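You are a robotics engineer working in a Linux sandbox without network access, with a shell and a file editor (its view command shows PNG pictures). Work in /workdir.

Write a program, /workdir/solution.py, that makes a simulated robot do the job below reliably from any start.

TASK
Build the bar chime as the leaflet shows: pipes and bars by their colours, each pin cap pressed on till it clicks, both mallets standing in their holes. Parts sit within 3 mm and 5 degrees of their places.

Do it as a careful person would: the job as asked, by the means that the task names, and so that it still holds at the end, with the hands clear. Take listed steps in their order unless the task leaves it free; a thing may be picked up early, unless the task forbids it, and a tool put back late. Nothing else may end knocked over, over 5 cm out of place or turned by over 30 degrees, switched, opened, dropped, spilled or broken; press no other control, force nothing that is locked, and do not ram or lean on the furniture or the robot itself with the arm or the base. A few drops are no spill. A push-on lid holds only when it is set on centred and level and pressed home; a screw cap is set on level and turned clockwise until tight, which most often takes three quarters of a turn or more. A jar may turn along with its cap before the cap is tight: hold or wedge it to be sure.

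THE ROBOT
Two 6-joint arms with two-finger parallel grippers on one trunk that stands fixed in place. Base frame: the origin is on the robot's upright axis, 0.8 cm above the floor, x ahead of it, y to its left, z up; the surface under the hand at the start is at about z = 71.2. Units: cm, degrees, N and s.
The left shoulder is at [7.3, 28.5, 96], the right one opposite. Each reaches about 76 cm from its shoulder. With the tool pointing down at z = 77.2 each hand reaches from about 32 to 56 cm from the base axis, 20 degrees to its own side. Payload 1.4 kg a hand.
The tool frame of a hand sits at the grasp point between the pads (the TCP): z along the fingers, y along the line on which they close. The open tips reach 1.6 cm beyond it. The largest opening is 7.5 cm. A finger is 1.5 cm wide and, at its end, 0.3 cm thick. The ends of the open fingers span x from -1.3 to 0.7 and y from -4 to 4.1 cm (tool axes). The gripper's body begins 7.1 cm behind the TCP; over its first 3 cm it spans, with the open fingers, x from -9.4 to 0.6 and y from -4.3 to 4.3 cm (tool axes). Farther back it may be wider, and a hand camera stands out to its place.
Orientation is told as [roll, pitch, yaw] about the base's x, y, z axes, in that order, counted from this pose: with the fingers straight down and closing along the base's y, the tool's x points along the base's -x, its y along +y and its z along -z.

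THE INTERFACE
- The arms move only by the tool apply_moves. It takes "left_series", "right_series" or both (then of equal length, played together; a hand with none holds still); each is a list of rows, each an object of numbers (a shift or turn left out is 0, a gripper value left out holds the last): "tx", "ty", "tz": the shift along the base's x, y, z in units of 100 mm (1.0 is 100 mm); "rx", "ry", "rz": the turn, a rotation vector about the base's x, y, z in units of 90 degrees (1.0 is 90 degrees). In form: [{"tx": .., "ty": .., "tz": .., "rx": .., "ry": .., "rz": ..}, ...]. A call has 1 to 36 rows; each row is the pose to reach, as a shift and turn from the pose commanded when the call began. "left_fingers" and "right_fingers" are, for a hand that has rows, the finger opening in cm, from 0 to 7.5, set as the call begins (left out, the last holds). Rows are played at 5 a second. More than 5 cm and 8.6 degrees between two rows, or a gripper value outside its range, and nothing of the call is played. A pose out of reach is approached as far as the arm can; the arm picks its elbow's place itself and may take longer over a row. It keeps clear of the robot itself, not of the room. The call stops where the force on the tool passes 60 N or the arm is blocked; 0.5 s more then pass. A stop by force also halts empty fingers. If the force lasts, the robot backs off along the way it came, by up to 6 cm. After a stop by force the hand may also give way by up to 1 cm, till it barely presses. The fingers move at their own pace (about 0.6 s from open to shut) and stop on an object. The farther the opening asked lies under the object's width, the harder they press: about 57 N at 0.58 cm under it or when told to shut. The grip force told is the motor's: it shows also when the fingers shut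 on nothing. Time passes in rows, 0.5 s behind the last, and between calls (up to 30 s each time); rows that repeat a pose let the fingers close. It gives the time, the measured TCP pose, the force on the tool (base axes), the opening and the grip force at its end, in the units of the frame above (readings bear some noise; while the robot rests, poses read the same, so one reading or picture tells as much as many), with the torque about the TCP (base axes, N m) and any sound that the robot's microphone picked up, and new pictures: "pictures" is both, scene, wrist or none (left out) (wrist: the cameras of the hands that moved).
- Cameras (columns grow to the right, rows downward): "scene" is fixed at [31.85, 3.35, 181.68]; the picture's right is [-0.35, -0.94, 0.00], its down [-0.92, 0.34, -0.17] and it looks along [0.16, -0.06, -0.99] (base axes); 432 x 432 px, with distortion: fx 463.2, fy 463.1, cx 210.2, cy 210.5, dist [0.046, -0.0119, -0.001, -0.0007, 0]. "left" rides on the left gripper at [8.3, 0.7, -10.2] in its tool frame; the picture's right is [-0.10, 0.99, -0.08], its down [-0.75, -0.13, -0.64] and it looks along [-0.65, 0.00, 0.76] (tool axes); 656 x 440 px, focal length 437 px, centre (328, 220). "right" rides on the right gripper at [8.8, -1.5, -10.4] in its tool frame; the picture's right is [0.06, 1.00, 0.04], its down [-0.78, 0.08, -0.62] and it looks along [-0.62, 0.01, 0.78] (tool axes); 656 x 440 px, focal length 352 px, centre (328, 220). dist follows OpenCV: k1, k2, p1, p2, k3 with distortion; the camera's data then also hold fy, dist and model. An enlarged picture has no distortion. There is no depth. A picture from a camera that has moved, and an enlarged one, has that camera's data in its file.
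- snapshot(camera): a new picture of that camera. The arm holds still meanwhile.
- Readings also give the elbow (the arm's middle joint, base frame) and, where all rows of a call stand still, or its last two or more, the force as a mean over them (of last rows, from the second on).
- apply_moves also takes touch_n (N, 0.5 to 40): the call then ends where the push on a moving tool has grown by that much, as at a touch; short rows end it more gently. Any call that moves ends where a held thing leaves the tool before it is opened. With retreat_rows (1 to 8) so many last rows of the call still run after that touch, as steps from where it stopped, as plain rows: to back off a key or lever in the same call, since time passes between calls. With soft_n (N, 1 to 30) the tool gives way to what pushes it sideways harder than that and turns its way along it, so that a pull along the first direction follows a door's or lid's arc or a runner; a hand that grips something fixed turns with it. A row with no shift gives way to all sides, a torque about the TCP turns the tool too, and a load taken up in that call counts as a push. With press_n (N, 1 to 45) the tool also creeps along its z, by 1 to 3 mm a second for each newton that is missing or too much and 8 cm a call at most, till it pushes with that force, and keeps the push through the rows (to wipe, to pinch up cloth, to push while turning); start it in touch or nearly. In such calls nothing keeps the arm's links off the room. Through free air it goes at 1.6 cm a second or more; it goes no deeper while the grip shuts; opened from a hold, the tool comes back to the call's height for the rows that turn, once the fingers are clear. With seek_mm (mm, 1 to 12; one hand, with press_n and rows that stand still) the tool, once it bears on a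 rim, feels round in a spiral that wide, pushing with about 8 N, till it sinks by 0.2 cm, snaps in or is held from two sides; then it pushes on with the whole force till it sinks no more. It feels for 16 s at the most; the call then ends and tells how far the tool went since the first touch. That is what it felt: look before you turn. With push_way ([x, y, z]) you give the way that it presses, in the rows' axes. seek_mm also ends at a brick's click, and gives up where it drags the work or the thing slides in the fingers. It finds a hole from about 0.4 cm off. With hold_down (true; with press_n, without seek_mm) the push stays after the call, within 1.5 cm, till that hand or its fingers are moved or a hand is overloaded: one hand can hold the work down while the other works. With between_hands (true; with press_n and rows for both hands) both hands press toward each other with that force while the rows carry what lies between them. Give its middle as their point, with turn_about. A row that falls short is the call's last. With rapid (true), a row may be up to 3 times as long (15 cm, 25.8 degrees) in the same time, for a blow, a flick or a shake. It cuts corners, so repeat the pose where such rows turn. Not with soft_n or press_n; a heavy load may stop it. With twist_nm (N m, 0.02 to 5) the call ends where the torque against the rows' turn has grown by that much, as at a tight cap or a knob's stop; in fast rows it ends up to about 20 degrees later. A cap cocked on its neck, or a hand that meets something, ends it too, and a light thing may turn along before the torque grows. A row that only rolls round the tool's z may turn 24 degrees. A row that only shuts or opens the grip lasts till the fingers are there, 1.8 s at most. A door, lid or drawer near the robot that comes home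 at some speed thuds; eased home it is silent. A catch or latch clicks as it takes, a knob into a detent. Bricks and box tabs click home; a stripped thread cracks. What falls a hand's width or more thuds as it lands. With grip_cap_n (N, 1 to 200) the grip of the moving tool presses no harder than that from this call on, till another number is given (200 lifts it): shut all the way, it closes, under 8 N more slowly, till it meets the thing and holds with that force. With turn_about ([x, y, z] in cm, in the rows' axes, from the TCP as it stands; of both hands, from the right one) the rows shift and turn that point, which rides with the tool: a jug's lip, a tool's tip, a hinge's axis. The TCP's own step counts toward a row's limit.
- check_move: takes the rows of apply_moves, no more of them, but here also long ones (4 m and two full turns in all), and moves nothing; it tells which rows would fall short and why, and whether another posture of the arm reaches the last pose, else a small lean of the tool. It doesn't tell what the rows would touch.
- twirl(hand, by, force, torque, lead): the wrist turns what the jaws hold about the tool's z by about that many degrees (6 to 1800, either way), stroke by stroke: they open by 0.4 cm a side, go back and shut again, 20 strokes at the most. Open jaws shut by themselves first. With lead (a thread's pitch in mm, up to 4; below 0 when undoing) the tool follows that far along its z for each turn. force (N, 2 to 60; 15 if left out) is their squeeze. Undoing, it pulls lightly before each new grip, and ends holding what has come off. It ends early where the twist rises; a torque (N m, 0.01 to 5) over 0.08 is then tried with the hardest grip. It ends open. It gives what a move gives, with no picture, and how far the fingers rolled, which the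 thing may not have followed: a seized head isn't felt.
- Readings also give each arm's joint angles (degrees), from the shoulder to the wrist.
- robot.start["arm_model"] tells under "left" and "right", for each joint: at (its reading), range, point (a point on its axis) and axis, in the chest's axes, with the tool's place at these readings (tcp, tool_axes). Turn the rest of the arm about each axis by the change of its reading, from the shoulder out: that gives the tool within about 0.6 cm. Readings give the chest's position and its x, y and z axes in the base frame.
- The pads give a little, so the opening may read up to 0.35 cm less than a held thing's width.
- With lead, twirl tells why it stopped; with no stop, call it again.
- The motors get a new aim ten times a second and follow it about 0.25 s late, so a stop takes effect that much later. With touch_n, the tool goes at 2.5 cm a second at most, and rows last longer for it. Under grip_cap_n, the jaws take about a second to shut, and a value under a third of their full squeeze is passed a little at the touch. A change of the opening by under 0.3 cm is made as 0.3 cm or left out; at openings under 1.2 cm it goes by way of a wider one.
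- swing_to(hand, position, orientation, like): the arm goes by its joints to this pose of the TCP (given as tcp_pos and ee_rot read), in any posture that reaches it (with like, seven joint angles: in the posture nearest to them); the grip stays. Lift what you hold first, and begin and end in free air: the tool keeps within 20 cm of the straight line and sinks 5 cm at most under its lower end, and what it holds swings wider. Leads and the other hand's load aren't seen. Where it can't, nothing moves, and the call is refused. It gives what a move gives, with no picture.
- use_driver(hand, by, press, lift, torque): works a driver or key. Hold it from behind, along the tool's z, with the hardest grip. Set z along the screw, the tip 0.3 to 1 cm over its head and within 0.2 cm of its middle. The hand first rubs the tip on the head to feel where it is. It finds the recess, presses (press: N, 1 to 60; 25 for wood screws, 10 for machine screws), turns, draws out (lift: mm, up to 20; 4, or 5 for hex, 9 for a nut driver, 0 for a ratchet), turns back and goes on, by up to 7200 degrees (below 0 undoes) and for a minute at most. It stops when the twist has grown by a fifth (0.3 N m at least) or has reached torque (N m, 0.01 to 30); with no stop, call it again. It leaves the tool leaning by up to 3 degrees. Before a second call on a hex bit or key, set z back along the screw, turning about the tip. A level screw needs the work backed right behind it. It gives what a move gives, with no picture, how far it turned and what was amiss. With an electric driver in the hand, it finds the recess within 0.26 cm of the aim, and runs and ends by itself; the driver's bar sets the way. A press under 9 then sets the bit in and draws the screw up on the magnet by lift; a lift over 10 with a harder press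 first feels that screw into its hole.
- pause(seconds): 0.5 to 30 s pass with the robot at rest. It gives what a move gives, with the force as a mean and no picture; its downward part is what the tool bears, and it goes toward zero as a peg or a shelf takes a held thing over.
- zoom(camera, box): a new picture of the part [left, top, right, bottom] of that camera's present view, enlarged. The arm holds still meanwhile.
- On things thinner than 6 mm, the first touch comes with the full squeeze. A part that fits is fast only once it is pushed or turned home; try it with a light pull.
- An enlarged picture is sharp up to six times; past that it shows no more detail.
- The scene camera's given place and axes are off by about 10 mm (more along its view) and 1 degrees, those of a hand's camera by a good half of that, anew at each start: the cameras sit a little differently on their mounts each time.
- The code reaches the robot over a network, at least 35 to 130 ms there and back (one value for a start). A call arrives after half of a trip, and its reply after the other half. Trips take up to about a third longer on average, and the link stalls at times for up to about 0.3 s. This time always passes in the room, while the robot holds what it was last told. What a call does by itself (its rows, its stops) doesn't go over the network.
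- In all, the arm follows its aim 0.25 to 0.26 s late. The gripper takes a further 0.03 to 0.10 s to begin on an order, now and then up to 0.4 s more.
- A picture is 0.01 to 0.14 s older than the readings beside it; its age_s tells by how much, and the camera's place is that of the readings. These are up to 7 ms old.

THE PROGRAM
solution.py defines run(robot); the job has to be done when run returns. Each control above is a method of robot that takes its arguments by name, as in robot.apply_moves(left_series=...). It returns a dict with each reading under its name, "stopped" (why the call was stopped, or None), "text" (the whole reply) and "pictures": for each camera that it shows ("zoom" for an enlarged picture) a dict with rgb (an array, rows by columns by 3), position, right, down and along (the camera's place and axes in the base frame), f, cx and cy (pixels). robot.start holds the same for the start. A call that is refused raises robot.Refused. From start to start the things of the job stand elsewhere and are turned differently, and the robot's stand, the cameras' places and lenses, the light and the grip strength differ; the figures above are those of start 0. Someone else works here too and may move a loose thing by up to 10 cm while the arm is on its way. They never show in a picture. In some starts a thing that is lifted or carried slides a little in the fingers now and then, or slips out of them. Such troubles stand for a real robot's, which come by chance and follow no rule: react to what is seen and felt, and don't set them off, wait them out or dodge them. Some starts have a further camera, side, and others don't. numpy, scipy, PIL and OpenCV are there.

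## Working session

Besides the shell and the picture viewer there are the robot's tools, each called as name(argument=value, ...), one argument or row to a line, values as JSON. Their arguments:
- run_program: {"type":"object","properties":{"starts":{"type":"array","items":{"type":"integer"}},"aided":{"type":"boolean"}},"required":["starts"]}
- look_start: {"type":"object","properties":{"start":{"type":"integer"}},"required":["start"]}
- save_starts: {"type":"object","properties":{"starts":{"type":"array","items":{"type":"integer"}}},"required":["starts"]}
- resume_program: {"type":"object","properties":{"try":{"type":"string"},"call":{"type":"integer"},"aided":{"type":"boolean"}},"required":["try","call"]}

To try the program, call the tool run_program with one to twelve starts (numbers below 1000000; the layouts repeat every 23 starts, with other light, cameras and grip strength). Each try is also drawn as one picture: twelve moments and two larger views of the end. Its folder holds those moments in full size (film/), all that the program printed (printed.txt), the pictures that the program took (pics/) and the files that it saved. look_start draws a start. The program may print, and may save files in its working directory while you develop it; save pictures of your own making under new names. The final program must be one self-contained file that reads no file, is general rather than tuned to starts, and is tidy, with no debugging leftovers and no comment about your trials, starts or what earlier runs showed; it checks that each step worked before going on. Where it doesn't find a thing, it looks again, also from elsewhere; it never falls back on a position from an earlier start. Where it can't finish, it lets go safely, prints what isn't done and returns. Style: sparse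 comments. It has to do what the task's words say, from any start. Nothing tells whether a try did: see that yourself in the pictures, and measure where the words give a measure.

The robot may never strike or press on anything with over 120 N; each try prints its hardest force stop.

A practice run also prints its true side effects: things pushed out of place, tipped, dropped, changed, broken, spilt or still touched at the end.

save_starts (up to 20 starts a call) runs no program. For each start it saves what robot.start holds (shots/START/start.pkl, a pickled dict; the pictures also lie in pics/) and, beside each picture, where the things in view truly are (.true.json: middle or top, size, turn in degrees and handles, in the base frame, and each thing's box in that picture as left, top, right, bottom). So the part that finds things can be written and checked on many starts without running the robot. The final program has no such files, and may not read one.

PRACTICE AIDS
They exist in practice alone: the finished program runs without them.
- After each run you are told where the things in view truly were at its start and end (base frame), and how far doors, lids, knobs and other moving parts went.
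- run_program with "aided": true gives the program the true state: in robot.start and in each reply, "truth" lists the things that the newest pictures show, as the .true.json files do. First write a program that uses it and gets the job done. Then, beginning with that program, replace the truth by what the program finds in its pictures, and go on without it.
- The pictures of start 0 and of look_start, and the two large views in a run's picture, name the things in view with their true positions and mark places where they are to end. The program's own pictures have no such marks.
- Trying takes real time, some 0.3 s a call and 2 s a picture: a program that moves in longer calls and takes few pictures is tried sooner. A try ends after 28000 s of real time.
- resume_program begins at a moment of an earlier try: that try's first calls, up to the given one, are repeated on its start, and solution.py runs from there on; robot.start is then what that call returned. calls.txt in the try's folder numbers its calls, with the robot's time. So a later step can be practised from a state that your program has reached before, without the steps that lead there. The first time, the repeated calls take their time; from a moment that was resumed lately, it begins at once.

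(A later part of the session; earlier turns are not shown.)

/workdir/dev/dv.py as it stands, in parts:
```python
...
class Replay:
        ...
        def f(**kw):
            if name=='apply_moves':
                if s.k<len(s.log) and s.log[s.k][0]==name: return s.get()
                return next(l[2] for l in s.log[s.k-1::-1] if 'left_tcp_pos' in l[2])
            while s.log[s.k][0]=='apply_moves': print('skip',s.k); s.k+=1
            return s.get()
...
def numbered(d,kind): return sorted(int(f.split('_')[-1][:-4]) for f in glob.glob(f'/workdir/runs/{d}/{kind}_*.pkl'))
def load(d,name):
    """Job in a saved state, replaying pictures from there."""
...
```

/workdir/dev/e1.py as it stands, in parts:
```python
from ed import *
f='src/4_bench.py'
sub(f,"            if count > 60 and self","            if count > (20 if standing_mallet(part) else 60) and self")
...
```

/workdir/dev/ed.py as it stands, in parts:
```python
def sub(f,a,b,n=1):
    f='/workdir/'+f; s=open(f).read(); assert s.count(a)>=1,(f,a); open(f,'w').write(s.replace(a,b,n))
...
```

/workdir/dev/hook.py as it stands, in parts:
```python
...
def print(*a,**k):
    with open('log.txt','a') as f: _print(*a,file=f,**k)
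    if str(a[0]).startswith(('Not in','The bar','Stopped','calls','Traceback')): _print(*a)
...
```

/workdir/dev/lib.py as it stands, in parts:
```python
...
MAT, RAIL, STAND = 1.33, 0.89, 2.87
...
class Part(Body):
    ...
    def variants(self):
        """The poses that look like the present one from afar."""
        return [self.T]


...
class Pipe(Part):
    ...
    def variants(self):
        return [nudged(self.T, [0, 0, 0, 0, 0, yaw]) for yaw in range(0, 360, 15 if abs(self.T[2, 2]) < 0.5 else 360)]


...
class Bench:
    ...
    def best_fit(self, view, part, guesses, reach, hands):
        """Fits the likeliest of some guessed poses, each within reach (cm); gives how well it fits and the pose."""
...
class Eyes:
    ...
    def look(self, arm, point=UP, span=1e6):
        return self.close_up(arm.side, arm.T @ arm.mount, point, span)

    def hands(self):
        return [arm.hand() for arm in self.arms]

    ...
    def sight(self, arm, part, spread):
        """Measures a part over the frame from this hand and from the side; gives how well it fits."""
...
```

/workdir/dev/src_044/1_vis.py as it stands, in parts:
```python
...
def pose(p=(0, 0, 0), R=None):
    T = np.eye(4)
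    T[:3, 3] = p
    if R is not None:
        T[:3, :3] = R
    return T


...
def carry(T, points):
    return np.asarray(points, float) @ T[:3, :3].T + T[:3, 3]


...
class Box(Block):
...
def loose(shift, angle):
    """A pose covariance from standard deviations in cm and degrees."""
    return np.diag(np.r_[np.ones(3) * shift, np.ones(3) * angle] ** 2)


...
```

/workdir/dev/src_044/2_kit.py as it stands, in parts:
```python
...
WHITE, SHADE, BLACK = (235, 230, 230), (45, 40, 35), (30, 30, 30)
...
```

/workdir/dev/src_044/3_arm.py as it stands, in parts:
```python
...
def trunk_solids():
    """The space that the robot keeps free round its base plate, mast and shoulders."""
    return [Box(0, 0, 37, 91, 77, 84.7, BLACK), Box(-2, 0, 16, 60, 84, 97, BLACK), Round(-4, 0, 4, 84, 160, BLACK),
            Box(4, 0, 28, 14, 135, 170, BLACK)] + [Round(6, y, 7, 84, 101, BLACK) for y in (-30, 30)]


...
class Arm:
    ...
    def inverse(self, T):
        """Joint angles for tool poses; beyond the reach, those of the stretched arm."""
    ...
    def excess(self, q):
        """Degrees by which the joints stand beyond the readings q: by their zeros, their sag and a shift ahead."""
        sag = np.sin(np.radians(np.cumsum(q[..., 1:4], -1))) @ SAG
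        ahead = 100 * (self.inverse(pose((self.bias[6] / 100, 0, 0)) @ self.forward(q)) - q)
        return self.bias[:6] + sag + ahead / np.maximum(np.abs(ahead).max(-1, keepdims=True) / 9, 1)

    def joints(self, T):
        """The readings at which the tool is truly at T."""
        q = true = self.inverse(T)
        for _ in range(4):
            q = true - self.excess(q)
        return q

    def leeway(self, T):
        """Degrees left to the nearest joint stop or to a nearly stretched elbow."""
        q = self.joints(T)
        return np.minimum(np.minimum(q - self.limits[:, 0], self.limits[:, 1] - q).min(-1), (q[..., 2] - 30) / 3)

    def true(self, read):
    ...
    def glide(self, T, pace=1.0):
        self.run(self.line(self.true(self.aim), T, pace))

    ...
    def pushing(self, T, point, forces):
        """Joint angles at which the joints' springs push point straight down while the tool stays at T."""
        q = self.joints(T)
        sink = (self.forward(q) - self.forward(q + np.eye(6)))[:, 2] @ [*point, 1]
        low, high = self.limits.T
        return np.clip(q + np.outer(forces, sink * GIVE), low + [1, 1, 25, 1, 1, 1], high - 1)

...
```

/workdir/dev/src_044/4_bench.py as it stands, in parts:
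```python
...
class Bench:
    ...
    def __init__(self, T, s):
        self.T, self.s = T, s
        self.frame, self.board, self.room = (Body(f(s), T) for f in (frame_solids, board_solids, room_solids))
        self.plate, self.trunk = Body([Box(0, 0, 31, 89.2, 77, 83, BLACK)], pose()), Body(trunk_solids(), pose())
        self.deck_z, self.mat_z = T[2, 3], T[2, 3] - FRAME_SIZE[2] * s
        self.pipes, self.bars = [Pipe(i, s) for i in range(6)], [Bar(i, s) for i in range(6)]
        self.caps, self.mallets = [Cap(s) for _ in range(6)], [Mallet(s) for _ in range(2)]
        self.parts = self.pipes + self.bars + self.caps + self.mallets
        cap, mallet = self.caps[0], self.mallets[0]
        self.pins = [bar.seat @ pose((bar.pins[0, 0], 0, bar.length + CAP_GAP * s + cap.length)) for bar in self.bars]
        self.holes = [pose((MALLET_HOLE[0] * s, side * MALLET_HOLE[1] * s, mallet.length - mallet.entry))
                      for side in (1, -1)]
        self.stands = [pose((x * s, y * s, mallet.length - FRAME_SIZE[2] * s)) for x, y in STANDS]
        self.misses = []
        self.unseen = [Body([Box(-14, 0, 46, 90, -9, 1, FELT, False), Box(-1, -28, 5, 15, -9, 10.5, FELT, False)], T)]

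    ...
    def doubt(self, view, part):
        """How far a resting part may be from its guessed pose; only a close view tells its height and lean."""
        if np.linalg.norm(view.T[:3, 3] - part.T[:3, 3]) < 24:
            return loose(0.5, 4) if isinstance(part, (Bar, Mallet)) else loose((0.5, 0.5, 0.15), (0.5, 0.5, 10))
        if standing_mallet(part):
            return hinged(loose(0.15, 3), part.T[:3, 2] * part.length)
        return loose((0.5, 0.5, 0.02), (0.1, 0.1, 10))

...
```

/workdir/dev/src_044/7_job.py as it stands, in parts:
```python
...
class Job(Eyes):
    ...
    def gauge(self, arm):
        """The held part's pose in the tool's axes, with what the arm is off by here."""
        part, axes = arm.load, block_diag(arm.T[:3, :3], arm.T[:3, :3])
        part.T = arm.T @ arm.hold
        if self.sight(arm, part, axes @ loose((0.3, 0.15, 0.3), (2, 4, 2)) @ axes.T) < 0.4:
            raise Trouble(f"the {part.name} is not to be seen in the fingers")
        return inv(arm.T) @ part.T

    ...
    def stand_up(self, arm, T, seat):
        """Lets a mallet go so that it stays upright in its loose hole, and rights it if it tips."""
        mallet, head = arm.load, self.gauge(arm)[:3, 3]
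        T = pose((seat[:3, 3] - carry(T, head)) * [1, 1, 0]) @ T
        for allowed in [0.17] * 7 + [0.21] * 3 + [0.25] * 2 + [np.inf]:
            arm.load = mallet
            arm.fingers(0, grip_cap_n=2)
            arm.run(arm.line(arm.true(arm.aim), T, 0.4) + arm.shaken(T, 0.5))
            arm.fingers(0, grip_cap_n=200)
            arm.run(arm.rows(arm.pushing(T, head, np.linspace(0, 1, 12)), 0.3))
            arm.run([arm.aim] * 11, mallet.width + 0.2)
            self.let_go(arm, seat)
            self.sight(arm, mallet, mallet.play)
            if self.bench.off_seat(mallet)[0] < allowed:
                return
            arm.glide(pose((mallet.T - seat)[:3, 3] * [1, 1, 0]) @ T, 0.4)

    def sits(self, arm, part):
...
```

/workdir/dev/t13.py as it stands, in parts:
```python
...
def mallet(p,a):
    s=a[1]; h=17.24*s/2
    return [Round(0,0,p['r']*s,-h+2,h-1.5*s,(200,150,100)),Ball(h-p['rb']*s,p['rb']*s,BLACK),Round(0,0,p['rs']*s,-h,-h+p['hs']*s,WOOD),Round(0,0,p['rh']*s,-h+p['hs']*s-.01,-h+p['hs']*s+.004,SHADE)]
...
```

```bash
cd /workdir; sed -n '/^525 /,/^684 /p' runs/044_start123/log.txt | sed 's/np.float64//; s/\([0-9]\.[0-9][0-9]\)[0-9]*/\1/g' | cut -c1-190; sed -n '/^639 /,$p' runs/044_start121/log.txt | sed 's/np.float64//; s/\([0-9]\.[0-9][0-9]\)[0-9]*/\1/g' | grep sight | cut -c1-190
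```

```text
525 mallet left (60, 0, 0.5)  1078.9
   dip (2.4, -0.15) [ 0.    0.07 -0.32] [ 0.04 -0.01  0.52]
   moved [ 0.14  0.15 -0.12] width -0.18 hold [0.32 0.   0.14 0.   0.43 0.  ]
   dip (2.6, 1.5) [-0.08  0.08 -0.21] [-0.07  0.09  0.23]
   sight 539  [0.97, 1.0, 0.0, 0.77, 0.74] foot [0.5  0.18 1.88] lean [-1.4 -0.4] dhold [-0.1 -0.   0.  -0.3 -1.3  0.5] lag [-0.07  0.09  0.23]
   dip (1.2, (-0.95)) [-0.07  0.02 -0.23] [ 0.16 -0.02  0.8 ]
   sight 544  [1.0, 1.0, 0.0, 0.8, 0.76] foot [ 0.18 -0.18 -0.26] lean [-0.3  0.1] dhold [-0.  -0.  -0.  -0.   0.6 -0. ] lag [ 0.47 -0.08  0.8 ]
   sight 548  [0.97, 1.0, 0.0, 0.8, 0.73] foot [ 0.23 -0.22 -0.21] lean [-1.9  0.4] dhold [ 0.   0.  -0.  -0.  -0.1 -0. ] lag [ 1.5  -0.29  1.24]
   dip (2.6, 1.5) [-0.12  0.04 -0.31] [-0.04  0.02  0.22]
   sight 553  [1.0, 1.0, 0.0, 0.79, 0.74] foot [-0.23  0.    1.72] lean [-0.2  0.1] dhold [ 0.1  0.  -0.   0.  -0.8  0. ] lag [-0.03  0.02  0.22]
   dip (1.2, (-0.95)) [-0.05 -0.02 -0.16] [ 0.13 -0.16  0.77]
   sight 558  [1.0, 0.97, 0.0, 0.8, 0.77] foot [ 0.13 -0.25 -0.29] lean [-0. -0.] dhold [-0.1 -0.   0.  -0.   0.7  0. ] lag [ 0.38 -0.21  0.77]
   sight 562  [1.0, 1.0, 0.0, 0.79, 0.74] foot [ 0.27 -0.23 -0.24] lean [-1.5  0.2] dhold [-0.   0.   0.  -0.   0.2 -0. ] lag [ 1.46 -0.28  1.19]
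   dip (2.6, 1.5) [-0.21  0.04 -0.22] [ 0.02 -0.    0.33]
   sight 567  [0.99, 1.0, 0.0, 0.79, 0.75] foot [-0.17 -0.    1.88] lean [ 0.5 -0.3] dhold [ 0.   0.  -0.   0.  -0.1  0. ] lag [ 0.02 -0.    0.33]
   dip (1.2, (-0.95)) [-0.05  0.02 -0.16] [ 0.15 -0.04  0.87]
   sight 572  [0.99, 1.0, 0.0, 0.82, 0.74] foot [ 0.36 -0.14 -0.23] lean [-0.4  0.3] dhold [-0.  -0.   0.  -0.   0.4 -0. ] lag [ 0.43 -0.12  0.87]
   dip (2.6, 1.5) [-0.15  0.04 -0.08] [-0.09 -0.05  0.22]
   sight 577  [0.99, 1.0, 0.0, 0.77, 0.75] foot [-0.12  0.05  1.73] lean [ 0.5 -0.2] dhold [-0.  -0.   0.  -0.   0.   0.1] lag [-0.08 -0.05  0.22]
   dip (1.2, (-0.95)) [-0.11  0.02 -0.28] [0.14 0.   0.9 ]
   sight 582  [0.99, 1.0, 0.0, 0.8, 0.77] foot [ 0.24 -0.14 -0.22] lean [-0.7  0.3] dhold [ 0.   0.  -0.1  0.   0.  -0.1] lag [ 0.4  -0.03  0.9 ]
   sight 586  [0.99, 1.0, 0.0, 0.76, 0.68] foot [ 0.35 -0.16 -0.23] lean [-2.6  0.7] dhold [ 0.   0.  -0.   0.  -0.4 -0.1] lag [ 1.45 -0.2   1.31]
   dip (2.6, 1.5) [-0.06  0.13 -0.09] [-0.03  0.01  0.06]
   sight 591  [1.0, 1.0, 0.0, 0.79, 0.73] foot [-0.1  -0.02  1.49] lean [-0.6  0.4] dhold [ 0.   0.  -0.   0.  -0.5 -0. ] lag [-0.03  0.01  0.06]
   dip (1.2, (-0.95)) [-0.04  0.02 -0.15] [0.18 0.   0.82]
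   sight 596  [1.0, 1.0, 0.0, 0.8, 0.75] foot [ 0.13 -0.17 -0.25] lean [ 0.  -0.2] dhold [-0.  -0.   0.1 -0.1  0.9  0.1] lag [ 0.46 -0.01  0.81]
   sight 600  [1.0, 1.0, 0.0, 0.81, 0.73] foot [ 0.17 -0.21 -0.23] lean [-1.3  0.1] dhold [-0.   0.   0.  -0.   0.2 -0. ] lag [ 1.5  -0.21  1.23]
   dip (2.6, 1.5) [-0.11 -0.   -0.14] [-0.   -0.04  0.24]
   sight 605  [0.99, 1.0, 0.0, 0.81, 0.74] foot [-0.32 -0.13  1.72] lean [ 0.9 -0.3] dhold [-0.   0.  -0.  -0.  -0.1  0. ] lag [ 0.   -0.04  0.23]
   dip (1.2, (-0.95)) [-0.04 -0.05 -0.09] [0.07 0.08 0.52]
   sight 610  [1.0, 0.96, 0.0, 0.78, 0.74] foot [ 0.3   0.15 -0.55] lean [-0.2  0.2] dhold [ 0.   0.  -0.  -0.   0.1 -0. ] lag [0.19 0.05 0.51]
   dip (2.6, 1.5) [-0.05  0.02 -0.11] [-0.01  0.02  0.15]
   sight 615  [0.99, 0.96, 0.0, 0.78, 0.75] foot [0.16 0.25 1.68] lean [-0.6  0.2] dhold [ 0.   0.  -0.   0.  -0.5  0. ] lag [-0.01  0.02  0.15]
   dip (1.2, (-0.95)) [-0.1   0.09 -0.21] [0.13 0.09 0.64]
   sight 620  [0.97, 1.0, 0.0, 0.78, 0.71] foot [ 0.14  0.08 -0.47] lean [ 0.1 -0. ] dhold [-0.  -0.   0.  -0.   0.5  0. ] lag [0.3  0.08 0.64]
   sight 624  [0.99, 0.97, 0.0, 0.77, 0.74] foot [ 0.14  0.04 -1.03] lean [-1.5  0.3] dhold [ 0.1 -0.   0.   0.  -0.6 -0. ] lag [ 1.22 -0.11  0.59]
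   sight 628  [0.97, 0.97, 0.0, 0.79, 0.73] foot [ 0.11  0.09 -2.83] lean [ 0.1 -0.1] dhold [-0.1  0.   0.  -0.1  0.5  0. ] lag [0.21 0.13 0.38]
   sight 637 ALT [0.96, 0.84, 0.0, 0.81, 0.72] foot [ 0.3   0.24 -2.95] lean [0.1 1.5] dhold  lag [0.03 0.07 0.17]
   sight 647  [0.99, 0.88, 0.0, 0.77, 0.72] foot [-0.06 -0.01 -3.08] lean [ 2.9 -0.5] dhold  lag [0.57 0.   0.56]
   sight 657  [0.99, 0.94, 0.0, 0.79, 0.73] foot [-0.05 -0.01 -3.09] lean [ 2.8 -0.5] dhold  lag [ 0.27 -0.02  0.38]
   sight 667  [0.99, 0.95, 0.0, 0.78, 0.72] foot [-0.06  0.   -3.08] lean [ 2.9 -0.9] dhold  lag [ 0.67 -0.12  0.77]
   sight 677  [0.97, 0.91, 0.0, 0.8, 0.73] foot [ 0.01 -0.01 -3.08] lean [ 0.3 -0.2] dhold  lag [ 1.41 -0.27  1.03]
   sight 684  [1.0, 0.95, 0.88, 0.72, 0.81, 0.83] foot [ 0.01  0.01 -2.98] lean [-0.  -0.2] dhold  lag [ 0.17 -0.28 -0.07]
684 mallet right (50, 0, 0.5)  1334.2
   sight 654  [1.0, 0.78, 0.0, 0.85, 0.85] foot [-0.5   0.41  1.84] lean [ 0.6 -0.7] dhold [-0.  -0.  -0.1 -0.3  0.8  0.6] lag [-0.08  0.02  0.18]
   sight 659  [1.0, 0.71, 0.0, 0.85, 0.84] foot [ 0.53 -0.08  0.08] lean [-1.2 -0. ] dhold [ 0.   0.  -0.  -0.1  0.2  0.2] lag [ 0.63 -0.17  0.89]
   sight 664  [1.0, 0.76, 0.0, 0.85, 0.84] foot [-0.26  0.09  1.55] lean [ 0.3 -0.4] dhold [ 0.  -0.   0.  -0.1  0.   0.2] lag [-0.08  0.04  0.2 ]
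   sight 669  [1.0, 0.7, 0.0, 0.87, 0.84] foot [ 0.41 -0.01 -0.1 ] lean [-1.1  0.1] dhold [ 0.   0.   0.  -0.  -0.2  0.1] lag [ 0.37 -0.08  0.64]
   sight 674  [1.0, 0.9, 0.0, 0.86, 0.84] foot [-0.08  0.1   1.78] lean [-0.1 -0.3] dhold [ 0.  -0.   0.  -0.   0.2  0.1] lag [-0.06  0.03  0.18]
   sight 679  [1.0, 0.71, 0.0, 0.85, 0.84] foot [ 0.43  0.08 -0.12] lean [-1.   0.1] dhold [-0.   0.  -0.  -0.  -0.1  0.1] lag [ 0.35 -0.07  0.69]
   sight 684  [1.0, 0.78, 0.0, 0.86, 0.85] foot [-0.11  0.24  1.87] lean [-0.  -0.4] dhold [-0.1  0.  -0.  -0.   0.   0.1] lag [-0.1   0.06  0.26]
   sight 689  [1.0, 0.66, 0.0, 0.84, 0.84] foot [ 0.42 -0.01 -0.02] lean [-1.  0.] dhold [ 0.1 -0.   0.   0.   0.   0. ] lag [ 0.43 -0.03  0.78]
   sight 694  [1.0, 0.93, 0.0, 0.84, 0.85] foot [0.01 0.14 1.68] lean [-0.1 -0.2] dhold [-0.   0.   0.  -0.   0.1  0.1] lag [0.   0.15 0.23]
   sight 699  [1.0, 0.93, 0.0, 0.87, 0.84] foot [-0.17 -0.07 -0.59] lean [-0.1  0. ] dhold [ 0.  -0.  -0.  -0.   0.1  0.1] lag [0.04 0.01 0.24]
   sight 703  [1.0, 0.97, 0.0, 0.86, 0.86] foot [-0.3  -0.2  -1.07] lean [-1.2  0.3] dhold [-0.  -0.  -0.   0.  -0.2  0. ] lag [ 0.74 -0.3   0.24]
   sight 707  [1.0, 0.93, 0.0, 0.89, 0.84] foot [-0.28 -0.18 -2.73] lean [-0.3  0.1] dhold [ 0.   0.   0.   0.  -0.1  0. ] lag [-0.13 -0.09  0.07]
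   sight 716  [1.0, 0.93, 0.0, 0.86, 0.84] foot [ 0.06  0.02 -2.89] lean [-3.4 -0.1] dhold  lag [ 0.31 -0.14  0.46]
   sight 726  [1.0, 0.91, 0.0, 0.89, 0.83] foot [ 0.09 -0.04 -2.86] lean [-3.8  1.5] dhold  lag [ 0.28 -0.13  0.46]
   sight 736  [1.0, 0.97, 0.0, 0.86, 0.83] foot [-0.05  0.03 -2.94] lean [0.3 0.1] dhold  lag [ 0.39 -0.07  0.42]
   sight 743  [0.95, 1.0, 0.75, 0.83, 0.78, 0.78] foot [-0.06 -0.01 -2.94] lean [0.1 0.1] dhold  lag [ 0.16 -0.12  0.25]
   sight 749  [1.0, 0.94, 0.79, 0.69, 0.78, 0.85] foot [-0.08  0.05 -2.87] lean [ 0.2 -0.2] dhold  lag [-0.05 -0.15 -0.5 ]
```

```bash
cd /workdir/dev; grep -n "def loose" -A4 ../src/1_vis.py; grep -n "class Unknown" -A60 ../src/1_vis.py; python - <<'E'
from ed import *
sub('src/4_bench.py','Box(0, 0, 31, 89.2, 77, 83, BLACK)','Box(0, 0, 34, 86, 77, 83, BLACK)')
sub('src/3_arm.py','Box(0, 0, 37, 91, 77','Box(0, 0, 37, 89, 77')
sub('src/3_arm.py','''        q = self.joints(T)
        return np.minimum(np.minimum(q - self.limits[:, 0], self.limits[:, 1] - q).min(-1), (q[..., 2] - 30) / 3)
''','''        q, (low, high) = np.array([self.joints(T), self.inverse(T)]), self.limits.T
        read, true = np.minimum(np.minimum(q - low, high - q).min(-1), (q[..., 2] - 30) / 3)
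        return np.minimum(read, true + 2)
''')
sub('src/3_arm.py','low + [1, 1, 25, 1, 1, 1], high - 1)','low + [1, 1, 25, 1, 1, 1], high - self.excess(q).clip(1))')
sub('src/7_job.py','''        T = pose((seat[:3, 3] - carry(T, head)) * [1, 1, 0]) @ T
''','''        T = middle = pose((seat[:3, 3] - carry(T, head)) * [1, 1, 0]) @ T
''')
sub('src/7_job.py','''            arm.glide(pose((mallet.T - seat)[:3, 3] * [1, 1, 0]) @ T, 0.4)
''','''            tipped = (mallet.T - seat)[:3, 3] * [1, 1, 0]
            arm.glide(pose(tipped) @ middle, 0.4)
            T = pose(-0.15 * tipped) @ T
''')
E
```

```text
496:def loose(shift, angle):
497-    """A pose covariance from standard deviations in cm and degrees."""
498-    return np.diag(np.r_[np.ones(3) * shift, np.ones(3) * angle] ** 2)
499-
500-
456:class Unknown:
457-    """A pose to be fitted, shared by some bodies or views; spread is its covariance beforehand."""
458-
459-    def __init__(self, things, spread):
460-        self.things, self.prior, self.firmness = things, things[0].T, np.linalg.inv(spread)
461-        if getattr(things[0], "is_round", False):  # its spin doesn't show, so it is held
462-            self.firmness[3:, 3:] += 100 * np.outer(self.prior[:3, 2], self.prior[:3, 2])
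463-
464-    @property
465-    def T(self):
466-        return self.things[0].T
467-
468-    def put(self, T):
469-        for thing in self.things:
470-            thing.T = T
471-
472-    def effect(self, edges, points, slopes):
473-        sign = (edges.body in self.things) - (edges.view in self.things)
474-        return sign * np.c_[slopes, np.radians(np.cross(points - self.T[:3, 3], slopes))]
475-
476-
477-def refine(unknowns, make_edges, reaches):
478-    """Moves bodies and views till the edges fit; gives the last edges."""
479-    firmness = block_diag(*[u.firmness for u in unknowns])
480-    for reach in reaches:
481-        edge_sets = make_edges()
482-        for edges in edge_sets:
483-            edges.match(reach)
484-        for _ in range(3):
485-            H, g = firmness, firmness @ np.concatenate([offset(u.T, u.prior) for u in unknowns])
486-            for edges in edge_sets:
487-                points, slopes = edges.gradients()
488-                J, e = np.hstack([u.effect(edges, points, slopes) for u in unknowns]), edges.errors()
489-                w = edges.weight / (1 + (e / (0.4 + reach / 4)) ** 2) / (0.5 + reach / 4) ** 2
490-                H, g = H + J.T @ (J * w[:, None]), g + J.T @ (w * e)
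491-            for u, step in zip(unknowns, np.linalg.solve(H, -g).reshape(-1, 6)):
492-                u.put(nudged(u.T, step))
493-    return edge_sets
494-
495-
496-def loose(shift, angle):
497-    """A pose covariance from standard deviations in cm and degrees."""
498-    return np.diag(np.r_[np.ones(3) * shift, np.ones(3) * angle] ** 2)
499-
500-
501-def aim_roughly(view, body, others, reach, turns=(0,), zooms=(0,)):
502-    """Turns the view's camera so that the body falls about where the picture shows it."""
503-    edges, start = Edges(view, body, others, limit=300), view.T
504-    if len(edges.points) < 20:
505-        return
506-    distance = np.linalg.norm(carry(body.T, edges.points).mean(0) - start[:3, 3])
507-    tries = []
508-    for angle in turns:
509-        for zoom in zooms:
510-            view.T = nudged(start, np.r_[start[:3, 2] * zoom * distance, start[:3, 2] * angle])
511-            shift, score = edges.best_shift(reach, 3)
512-            middle = edges.pixels().mean(0)
513-            tries.append((score, nudged(view.T, np.r_[0, 0, 0, swing(view.rays(middle + shift), view.rays(middle))])))
514-    view.T = max(tries, key=lambda t: t[0])[1]
```

```bash
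cd /workdir/dev; python - <<'E'
from ed import *
sub('src/1_vis.py','''def loose(shift, angle):
    """A pose covariance from standard deviations in cm and degrees."""
    return np.diag(np.r_[np.ones(3) * shift, np.ones(3) * angle] ** 2)
''','''def loose(shift, angle, T=np.eye(4)):
    """A pose covariance from standard deviations (cm, degrees) along the axes of T."""
    axes = block_diag(T[:3, :3] * shift, T[:3, :3] * angle)
    return axes @ axes.T
''')
sub('src/7_job.py','''        part, axes = arm.load, block_diag(arm.T[:3, :3], arm.T[:3, :3])
        part.T = arm.T @ arm.hold
        if self.sight(arm, part, axes @ loose((0.3, 0.15, 0.3), (2, 4, 2)) @ axes.T) < 0.4:''','''        part = arm.load
        part.T = arm.T @ arm.hold
        if self.sight(arm, part, loose((0.3, 0.15, 0.3), (2, 4, 2), arm.T)) < 0.4:''')
E
cat ../src/*.py > lib.py; cat > b3.py <<'E'
from dv import *
from multiprocessing import Pool
def one(a):
    d,n=a; out=[]
    for roll in (4,1,.4):
        J,S=load(d,f'lo_{n}'); B=J.bench; p=B.parts[S['part']]; arm=J.arms[S['arm']]
        B.doubt=lambda v,part:loose(.5,(roll,4,4),part.T)
        v=J.look(arm,p.T[:3,3],4+2.5*np.linalg.norm(p.high-p.low)); sh,T=B.best_fit(v,p,p.variants(),1.3,J.hands())
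        out.append([sh,np.degrees(T[2,1]),np.degrees(T[2,0]),T[2,3]-B.mat_z-(RAIL*B.s+p.length)] if T is not None else [0]*4)
    return out
if __name__=='__main__':
    jobs=[(d,n) for f in sorted(glob.glob('/workdir/runs/044_*')+glob.glob('/workdir/runs/040_*')) for d in [f.split('/')[-1]] for n in numbered(d,'lo') if 6<=pickle.load(open(f'{f}/lo_{n}.pkl','rb'))['part']<12]
    R=np.array(Pool(2).map(one,jobs)); print(len(R),'mean',R.mean(0),'sd',R.std(0),sep='\n')
    for j,r in zip(jobs,R):
        if np.abs(r[:,1:3]).max()>2 or np.abs(r[:,3]).max()>.3 or r[:,0].min()<.85: print(j,*r)
E
time timeout 570 python b3.py
```

```text
57
mean
[[1.   0.08 0.11 0.12]
 [0.99 0.15 0.09 0.13]
 [0.99 0.05 0.08 0.13]]
sd
[[0.01 1.02 0.43 0.19]
 [0.02 0.24 0.41 0.2 ]
 [0.02 0.09 0.41 0.2 ]]
('044_start121', 209) [ 1.    1.16 -0.58  0.58] [ 1.    0.54 -0.55  0.57] [ 1.    0.13 -0.54  0.57]
('044_start121', 233) [ 1.    0.96 -0.27  0.73] [ 1.    0.5  -0.25  0.72] [ 1.    0.13 -0.24  0.72]
('044_start121', 257) [ 1.    0.45 -0.27  0.44] [ 1.    0.23 -0.26  0.44] [ 1.    0.06 -0.25  0.44]
('044_start121', 281) [ 0.97 -5.32  0.67  0.14] [ 0.91 -0.03 -0.29  0.46] [ 0.92  0.02 -0.31  0.47]
('044_start121', 302) [ 0.92 -4.38  0.52  0.22] [ 0.9   0.31 -0.26  0.5 ] [ 0.9   0.1  -0.22  0.49]
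('044_start121', 322) [ 0.93  1.04 -0.79  0.63] [ 0.93  0.51 -0.3   0.52] [ 0.93  0.11 -0.64  0.59]
('044_start121', 359) [ 1.   -0.2  -0.74 -0.79] [ 1.   -0.09 -0.73 -0.79] [ 1.   -0.01 -0.73 -0.79]
real	0m32.368s
user	0m58.069s
sys	0m0.751s
```

```bash
cd /workdir/dev; python - <<'E'
from ed import *
sub('src/4_bench.py','''            return loose(0.5, 4) if isinstance(part, (Bar, Mallet)) else loose((0.5, 0.5, 0.15), (0.5, 0.5, 10))
''','''            if isinstance(part, (Bar, Mallet)):
                return loose(0.5, (4 if part.is_round else 1, 4, 4), part.T)
            return loose((0.5, 0.5, 0.15), (0.5, 0.5, 10))
''')
E
cat ../src/*.py > lib.py; cat p2.py; python - <<'E'
import pickle
O=pickle.load(open('cal7.pkl','rb')); print(O.keys(), O[0].keys())
E
```

```text
from dv import *
Arm.play=fake_play
def desc(m,part):
    k=int(np.abs(part.grips-m.grip).sum((1,2)).argmin()); t,s,b=list(itertools.product(part.tilts,part.shifts,part.bites))[k]
    return f"{m.arm.side[0]}{t}"+(f"s{s}" if s else '')+('b' if b!=part.bites[0] else '')
for i in eval(sys.argv[1]):
    t0=time.time(); J=true_job(i); B=J.bench; P=J.plan; out=[]
    for part in B.parts:
        d=[]
        try:
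            for _ in range(5):
                m=P.next_move(part); a=m.arm; w=P.other(a); d.append(desc(m,part))
                target=m.place@inv(m.grip); point=carry(target,(0,0,part.entry-part.drop-part.length))
                J.reach(a,raised(m.pick,RISE),part.width+2*SLACK); a.glide(m.pick); a.load,a.hold=part,inv(m.grip); a.width=part.width
                [a.glide(pose(s)@m.pick) for s in B.lift_off(part)]; d[-1]+=f'[{np.hypot(*B.lift_off(part)[-1][:2]):.1f}]'.replace('[0.0]','')+'.'
                J.reach(a,raised(m.place,part.entry-part.drop+1 if m.target is None else 2)); d[-1]=d[-1][:-1]; part.T=a.T@a.hold
                if m.target is None:
                    J.watch(a,m.place,point)
                    if not J.watching: d[-1]+='?'
                    else: e=(w.T@w.mount)[:3,3]-point; d[-1]+=f'({abs(unit(e)@m.place[:3,1]):.1f})'
                a.glide(m.place); a.load=None; part.T=target; a.width=part.width+2*SLACK; a.glide(raised(m.place,RISE))
                if m.target is None: break
        except Trouble as e:
            d.append(str(e))
            for a in J.arms: a.load=None; a.aim=a.read=a.forward([0,*FOLDED])
        part.T=B.T@part.seat; part.done=True; out.append('>'.join(d))
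    print(i,' | '.join(' '.join(out[a:b]) for a,b in ((0,6),(6,12),(12,18),(18,20))),J.robot.rows,round(time.time()-t0))
dict_keys([0, 1, 2, 3, 4, 5, 6, 7, 8, 9, 10, 11]) dict_keys(['F', 's', 'st', 'zero', 'mount', 'obs', 'fm'])
```

```bash
cd /workdir/dev; sed -i 's/P=J.plan; out=\[\]/P=J.plan; out=[]; [setattr(a,"bias",np.array([0,0,0,1,0,0,.42])*float((sys.argv+[0])[2])) for a in J.arms]/' p2.py; export OMP_NUM_THREADS=1 OPENBLAS_NUM_THREADS=1; (timeout 570 python p2.py "range(12)" 7 > /tmp/p2a.txt 2>&1 &); timeout 570 python p2.py "range(12)" -6 > /tmp/p2b.txt 2>&1; sleep 5; sed 's/([0-9.]*)//g' /tmp/p2a.txt /tmp/p2b.txt
```

```text
0 r60 l39 r45 r45 r39 r39 | l18s-2 l25s2 l25s-2 l39s2 r32s-2 r32s-2 | r39 r32 r32 r32 l32 l18 | r60 l90 1478 27
1 l45 r60 r52 l39 r39 r32 | l18s-2 l18s-2 l25s-2 l25s-2 r39 r32s-2 | l25 r32 l32 r25 l10 l0 | r50 l60 1670 30
2 r0>l32 l45 r45 r45 r39 r32 | l25s-2 l32s-2 l32s-2 l39s-2 r39s-2 r32s-2 | l25 l39 l32 r25 l25 l18 | r50 l70 1629 34
3 l60 l52 l25 l32 r52 l32 | l18s-2 l18s-2 l18s-2 l25s-2 l25s-2 l39s2 | l18 l32 l25 r39 l10 l10b | r60 l50 1541 46
4 l52 l39 r45 l45 r39 r39 | l10s-2 l25s2 l18s-2 l32s2 l32s-2 r32s-2 | r39 r32 r32 r32 r39 l10 | r60 l70 1506 25
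5 r60 r52 r45 r45 r39 r39 | l18s-2 l25s2 l25s-2 l39s2 l39s-2 r32s-2 | r39 r32 r32 r32 l32 l18 | r60 l80 1475 30
6 l10 l45 l18 l39 r39>l10 l25 | l-12s-2[7.0] l0s-2 l0s-3.5b[2.0] l0b[5.5] l10s-2 l10s-2 | l18 l32 l25 l45 l0 l0 | l60 l50 1549 27
7 l45 l25 l-12 l32 l18 l18 | l10s-2 l10s-2 l10s-2 l10s-2 l10s-2 l18s-2 | l0 l10 l10 l25 l0 l0 | l50 l40 1532 36
8 l45 r52 l45 r45 l39 r32 | l18s-2 l18s-2 l25s-2 l32s-2 r39s-2 r32s-2 | l32 r32 r32 r25 l10 l10 | r60 l70 1637 31
9 l52 l45 r52 l39 l25 l32 | l10s-2 l10s-2 l10s-2 l18s-2 r39s-2 l25s-2 | l18 l32 l32 r32 l10 l0 | r60 l50 1589 32
10 l32 l45 l39 r45 l32 l32 | l10s-2 l10s-2 l18s-2 l18s-2 l25s-2 r39s-2 | l18 l32 l25 r32 l10 l0 | r60 l50 1671 30
11 l39 l60 r52 l32 l45 r45 | l0s2[0.5] l10s8.063284600290721[6.5] l10s2 l-25s6.882169495310281[2.0] r39s-3.5 l32s-2 | l39 r39 r39 r39 l25 l18 | r70 l60 1667 29
```

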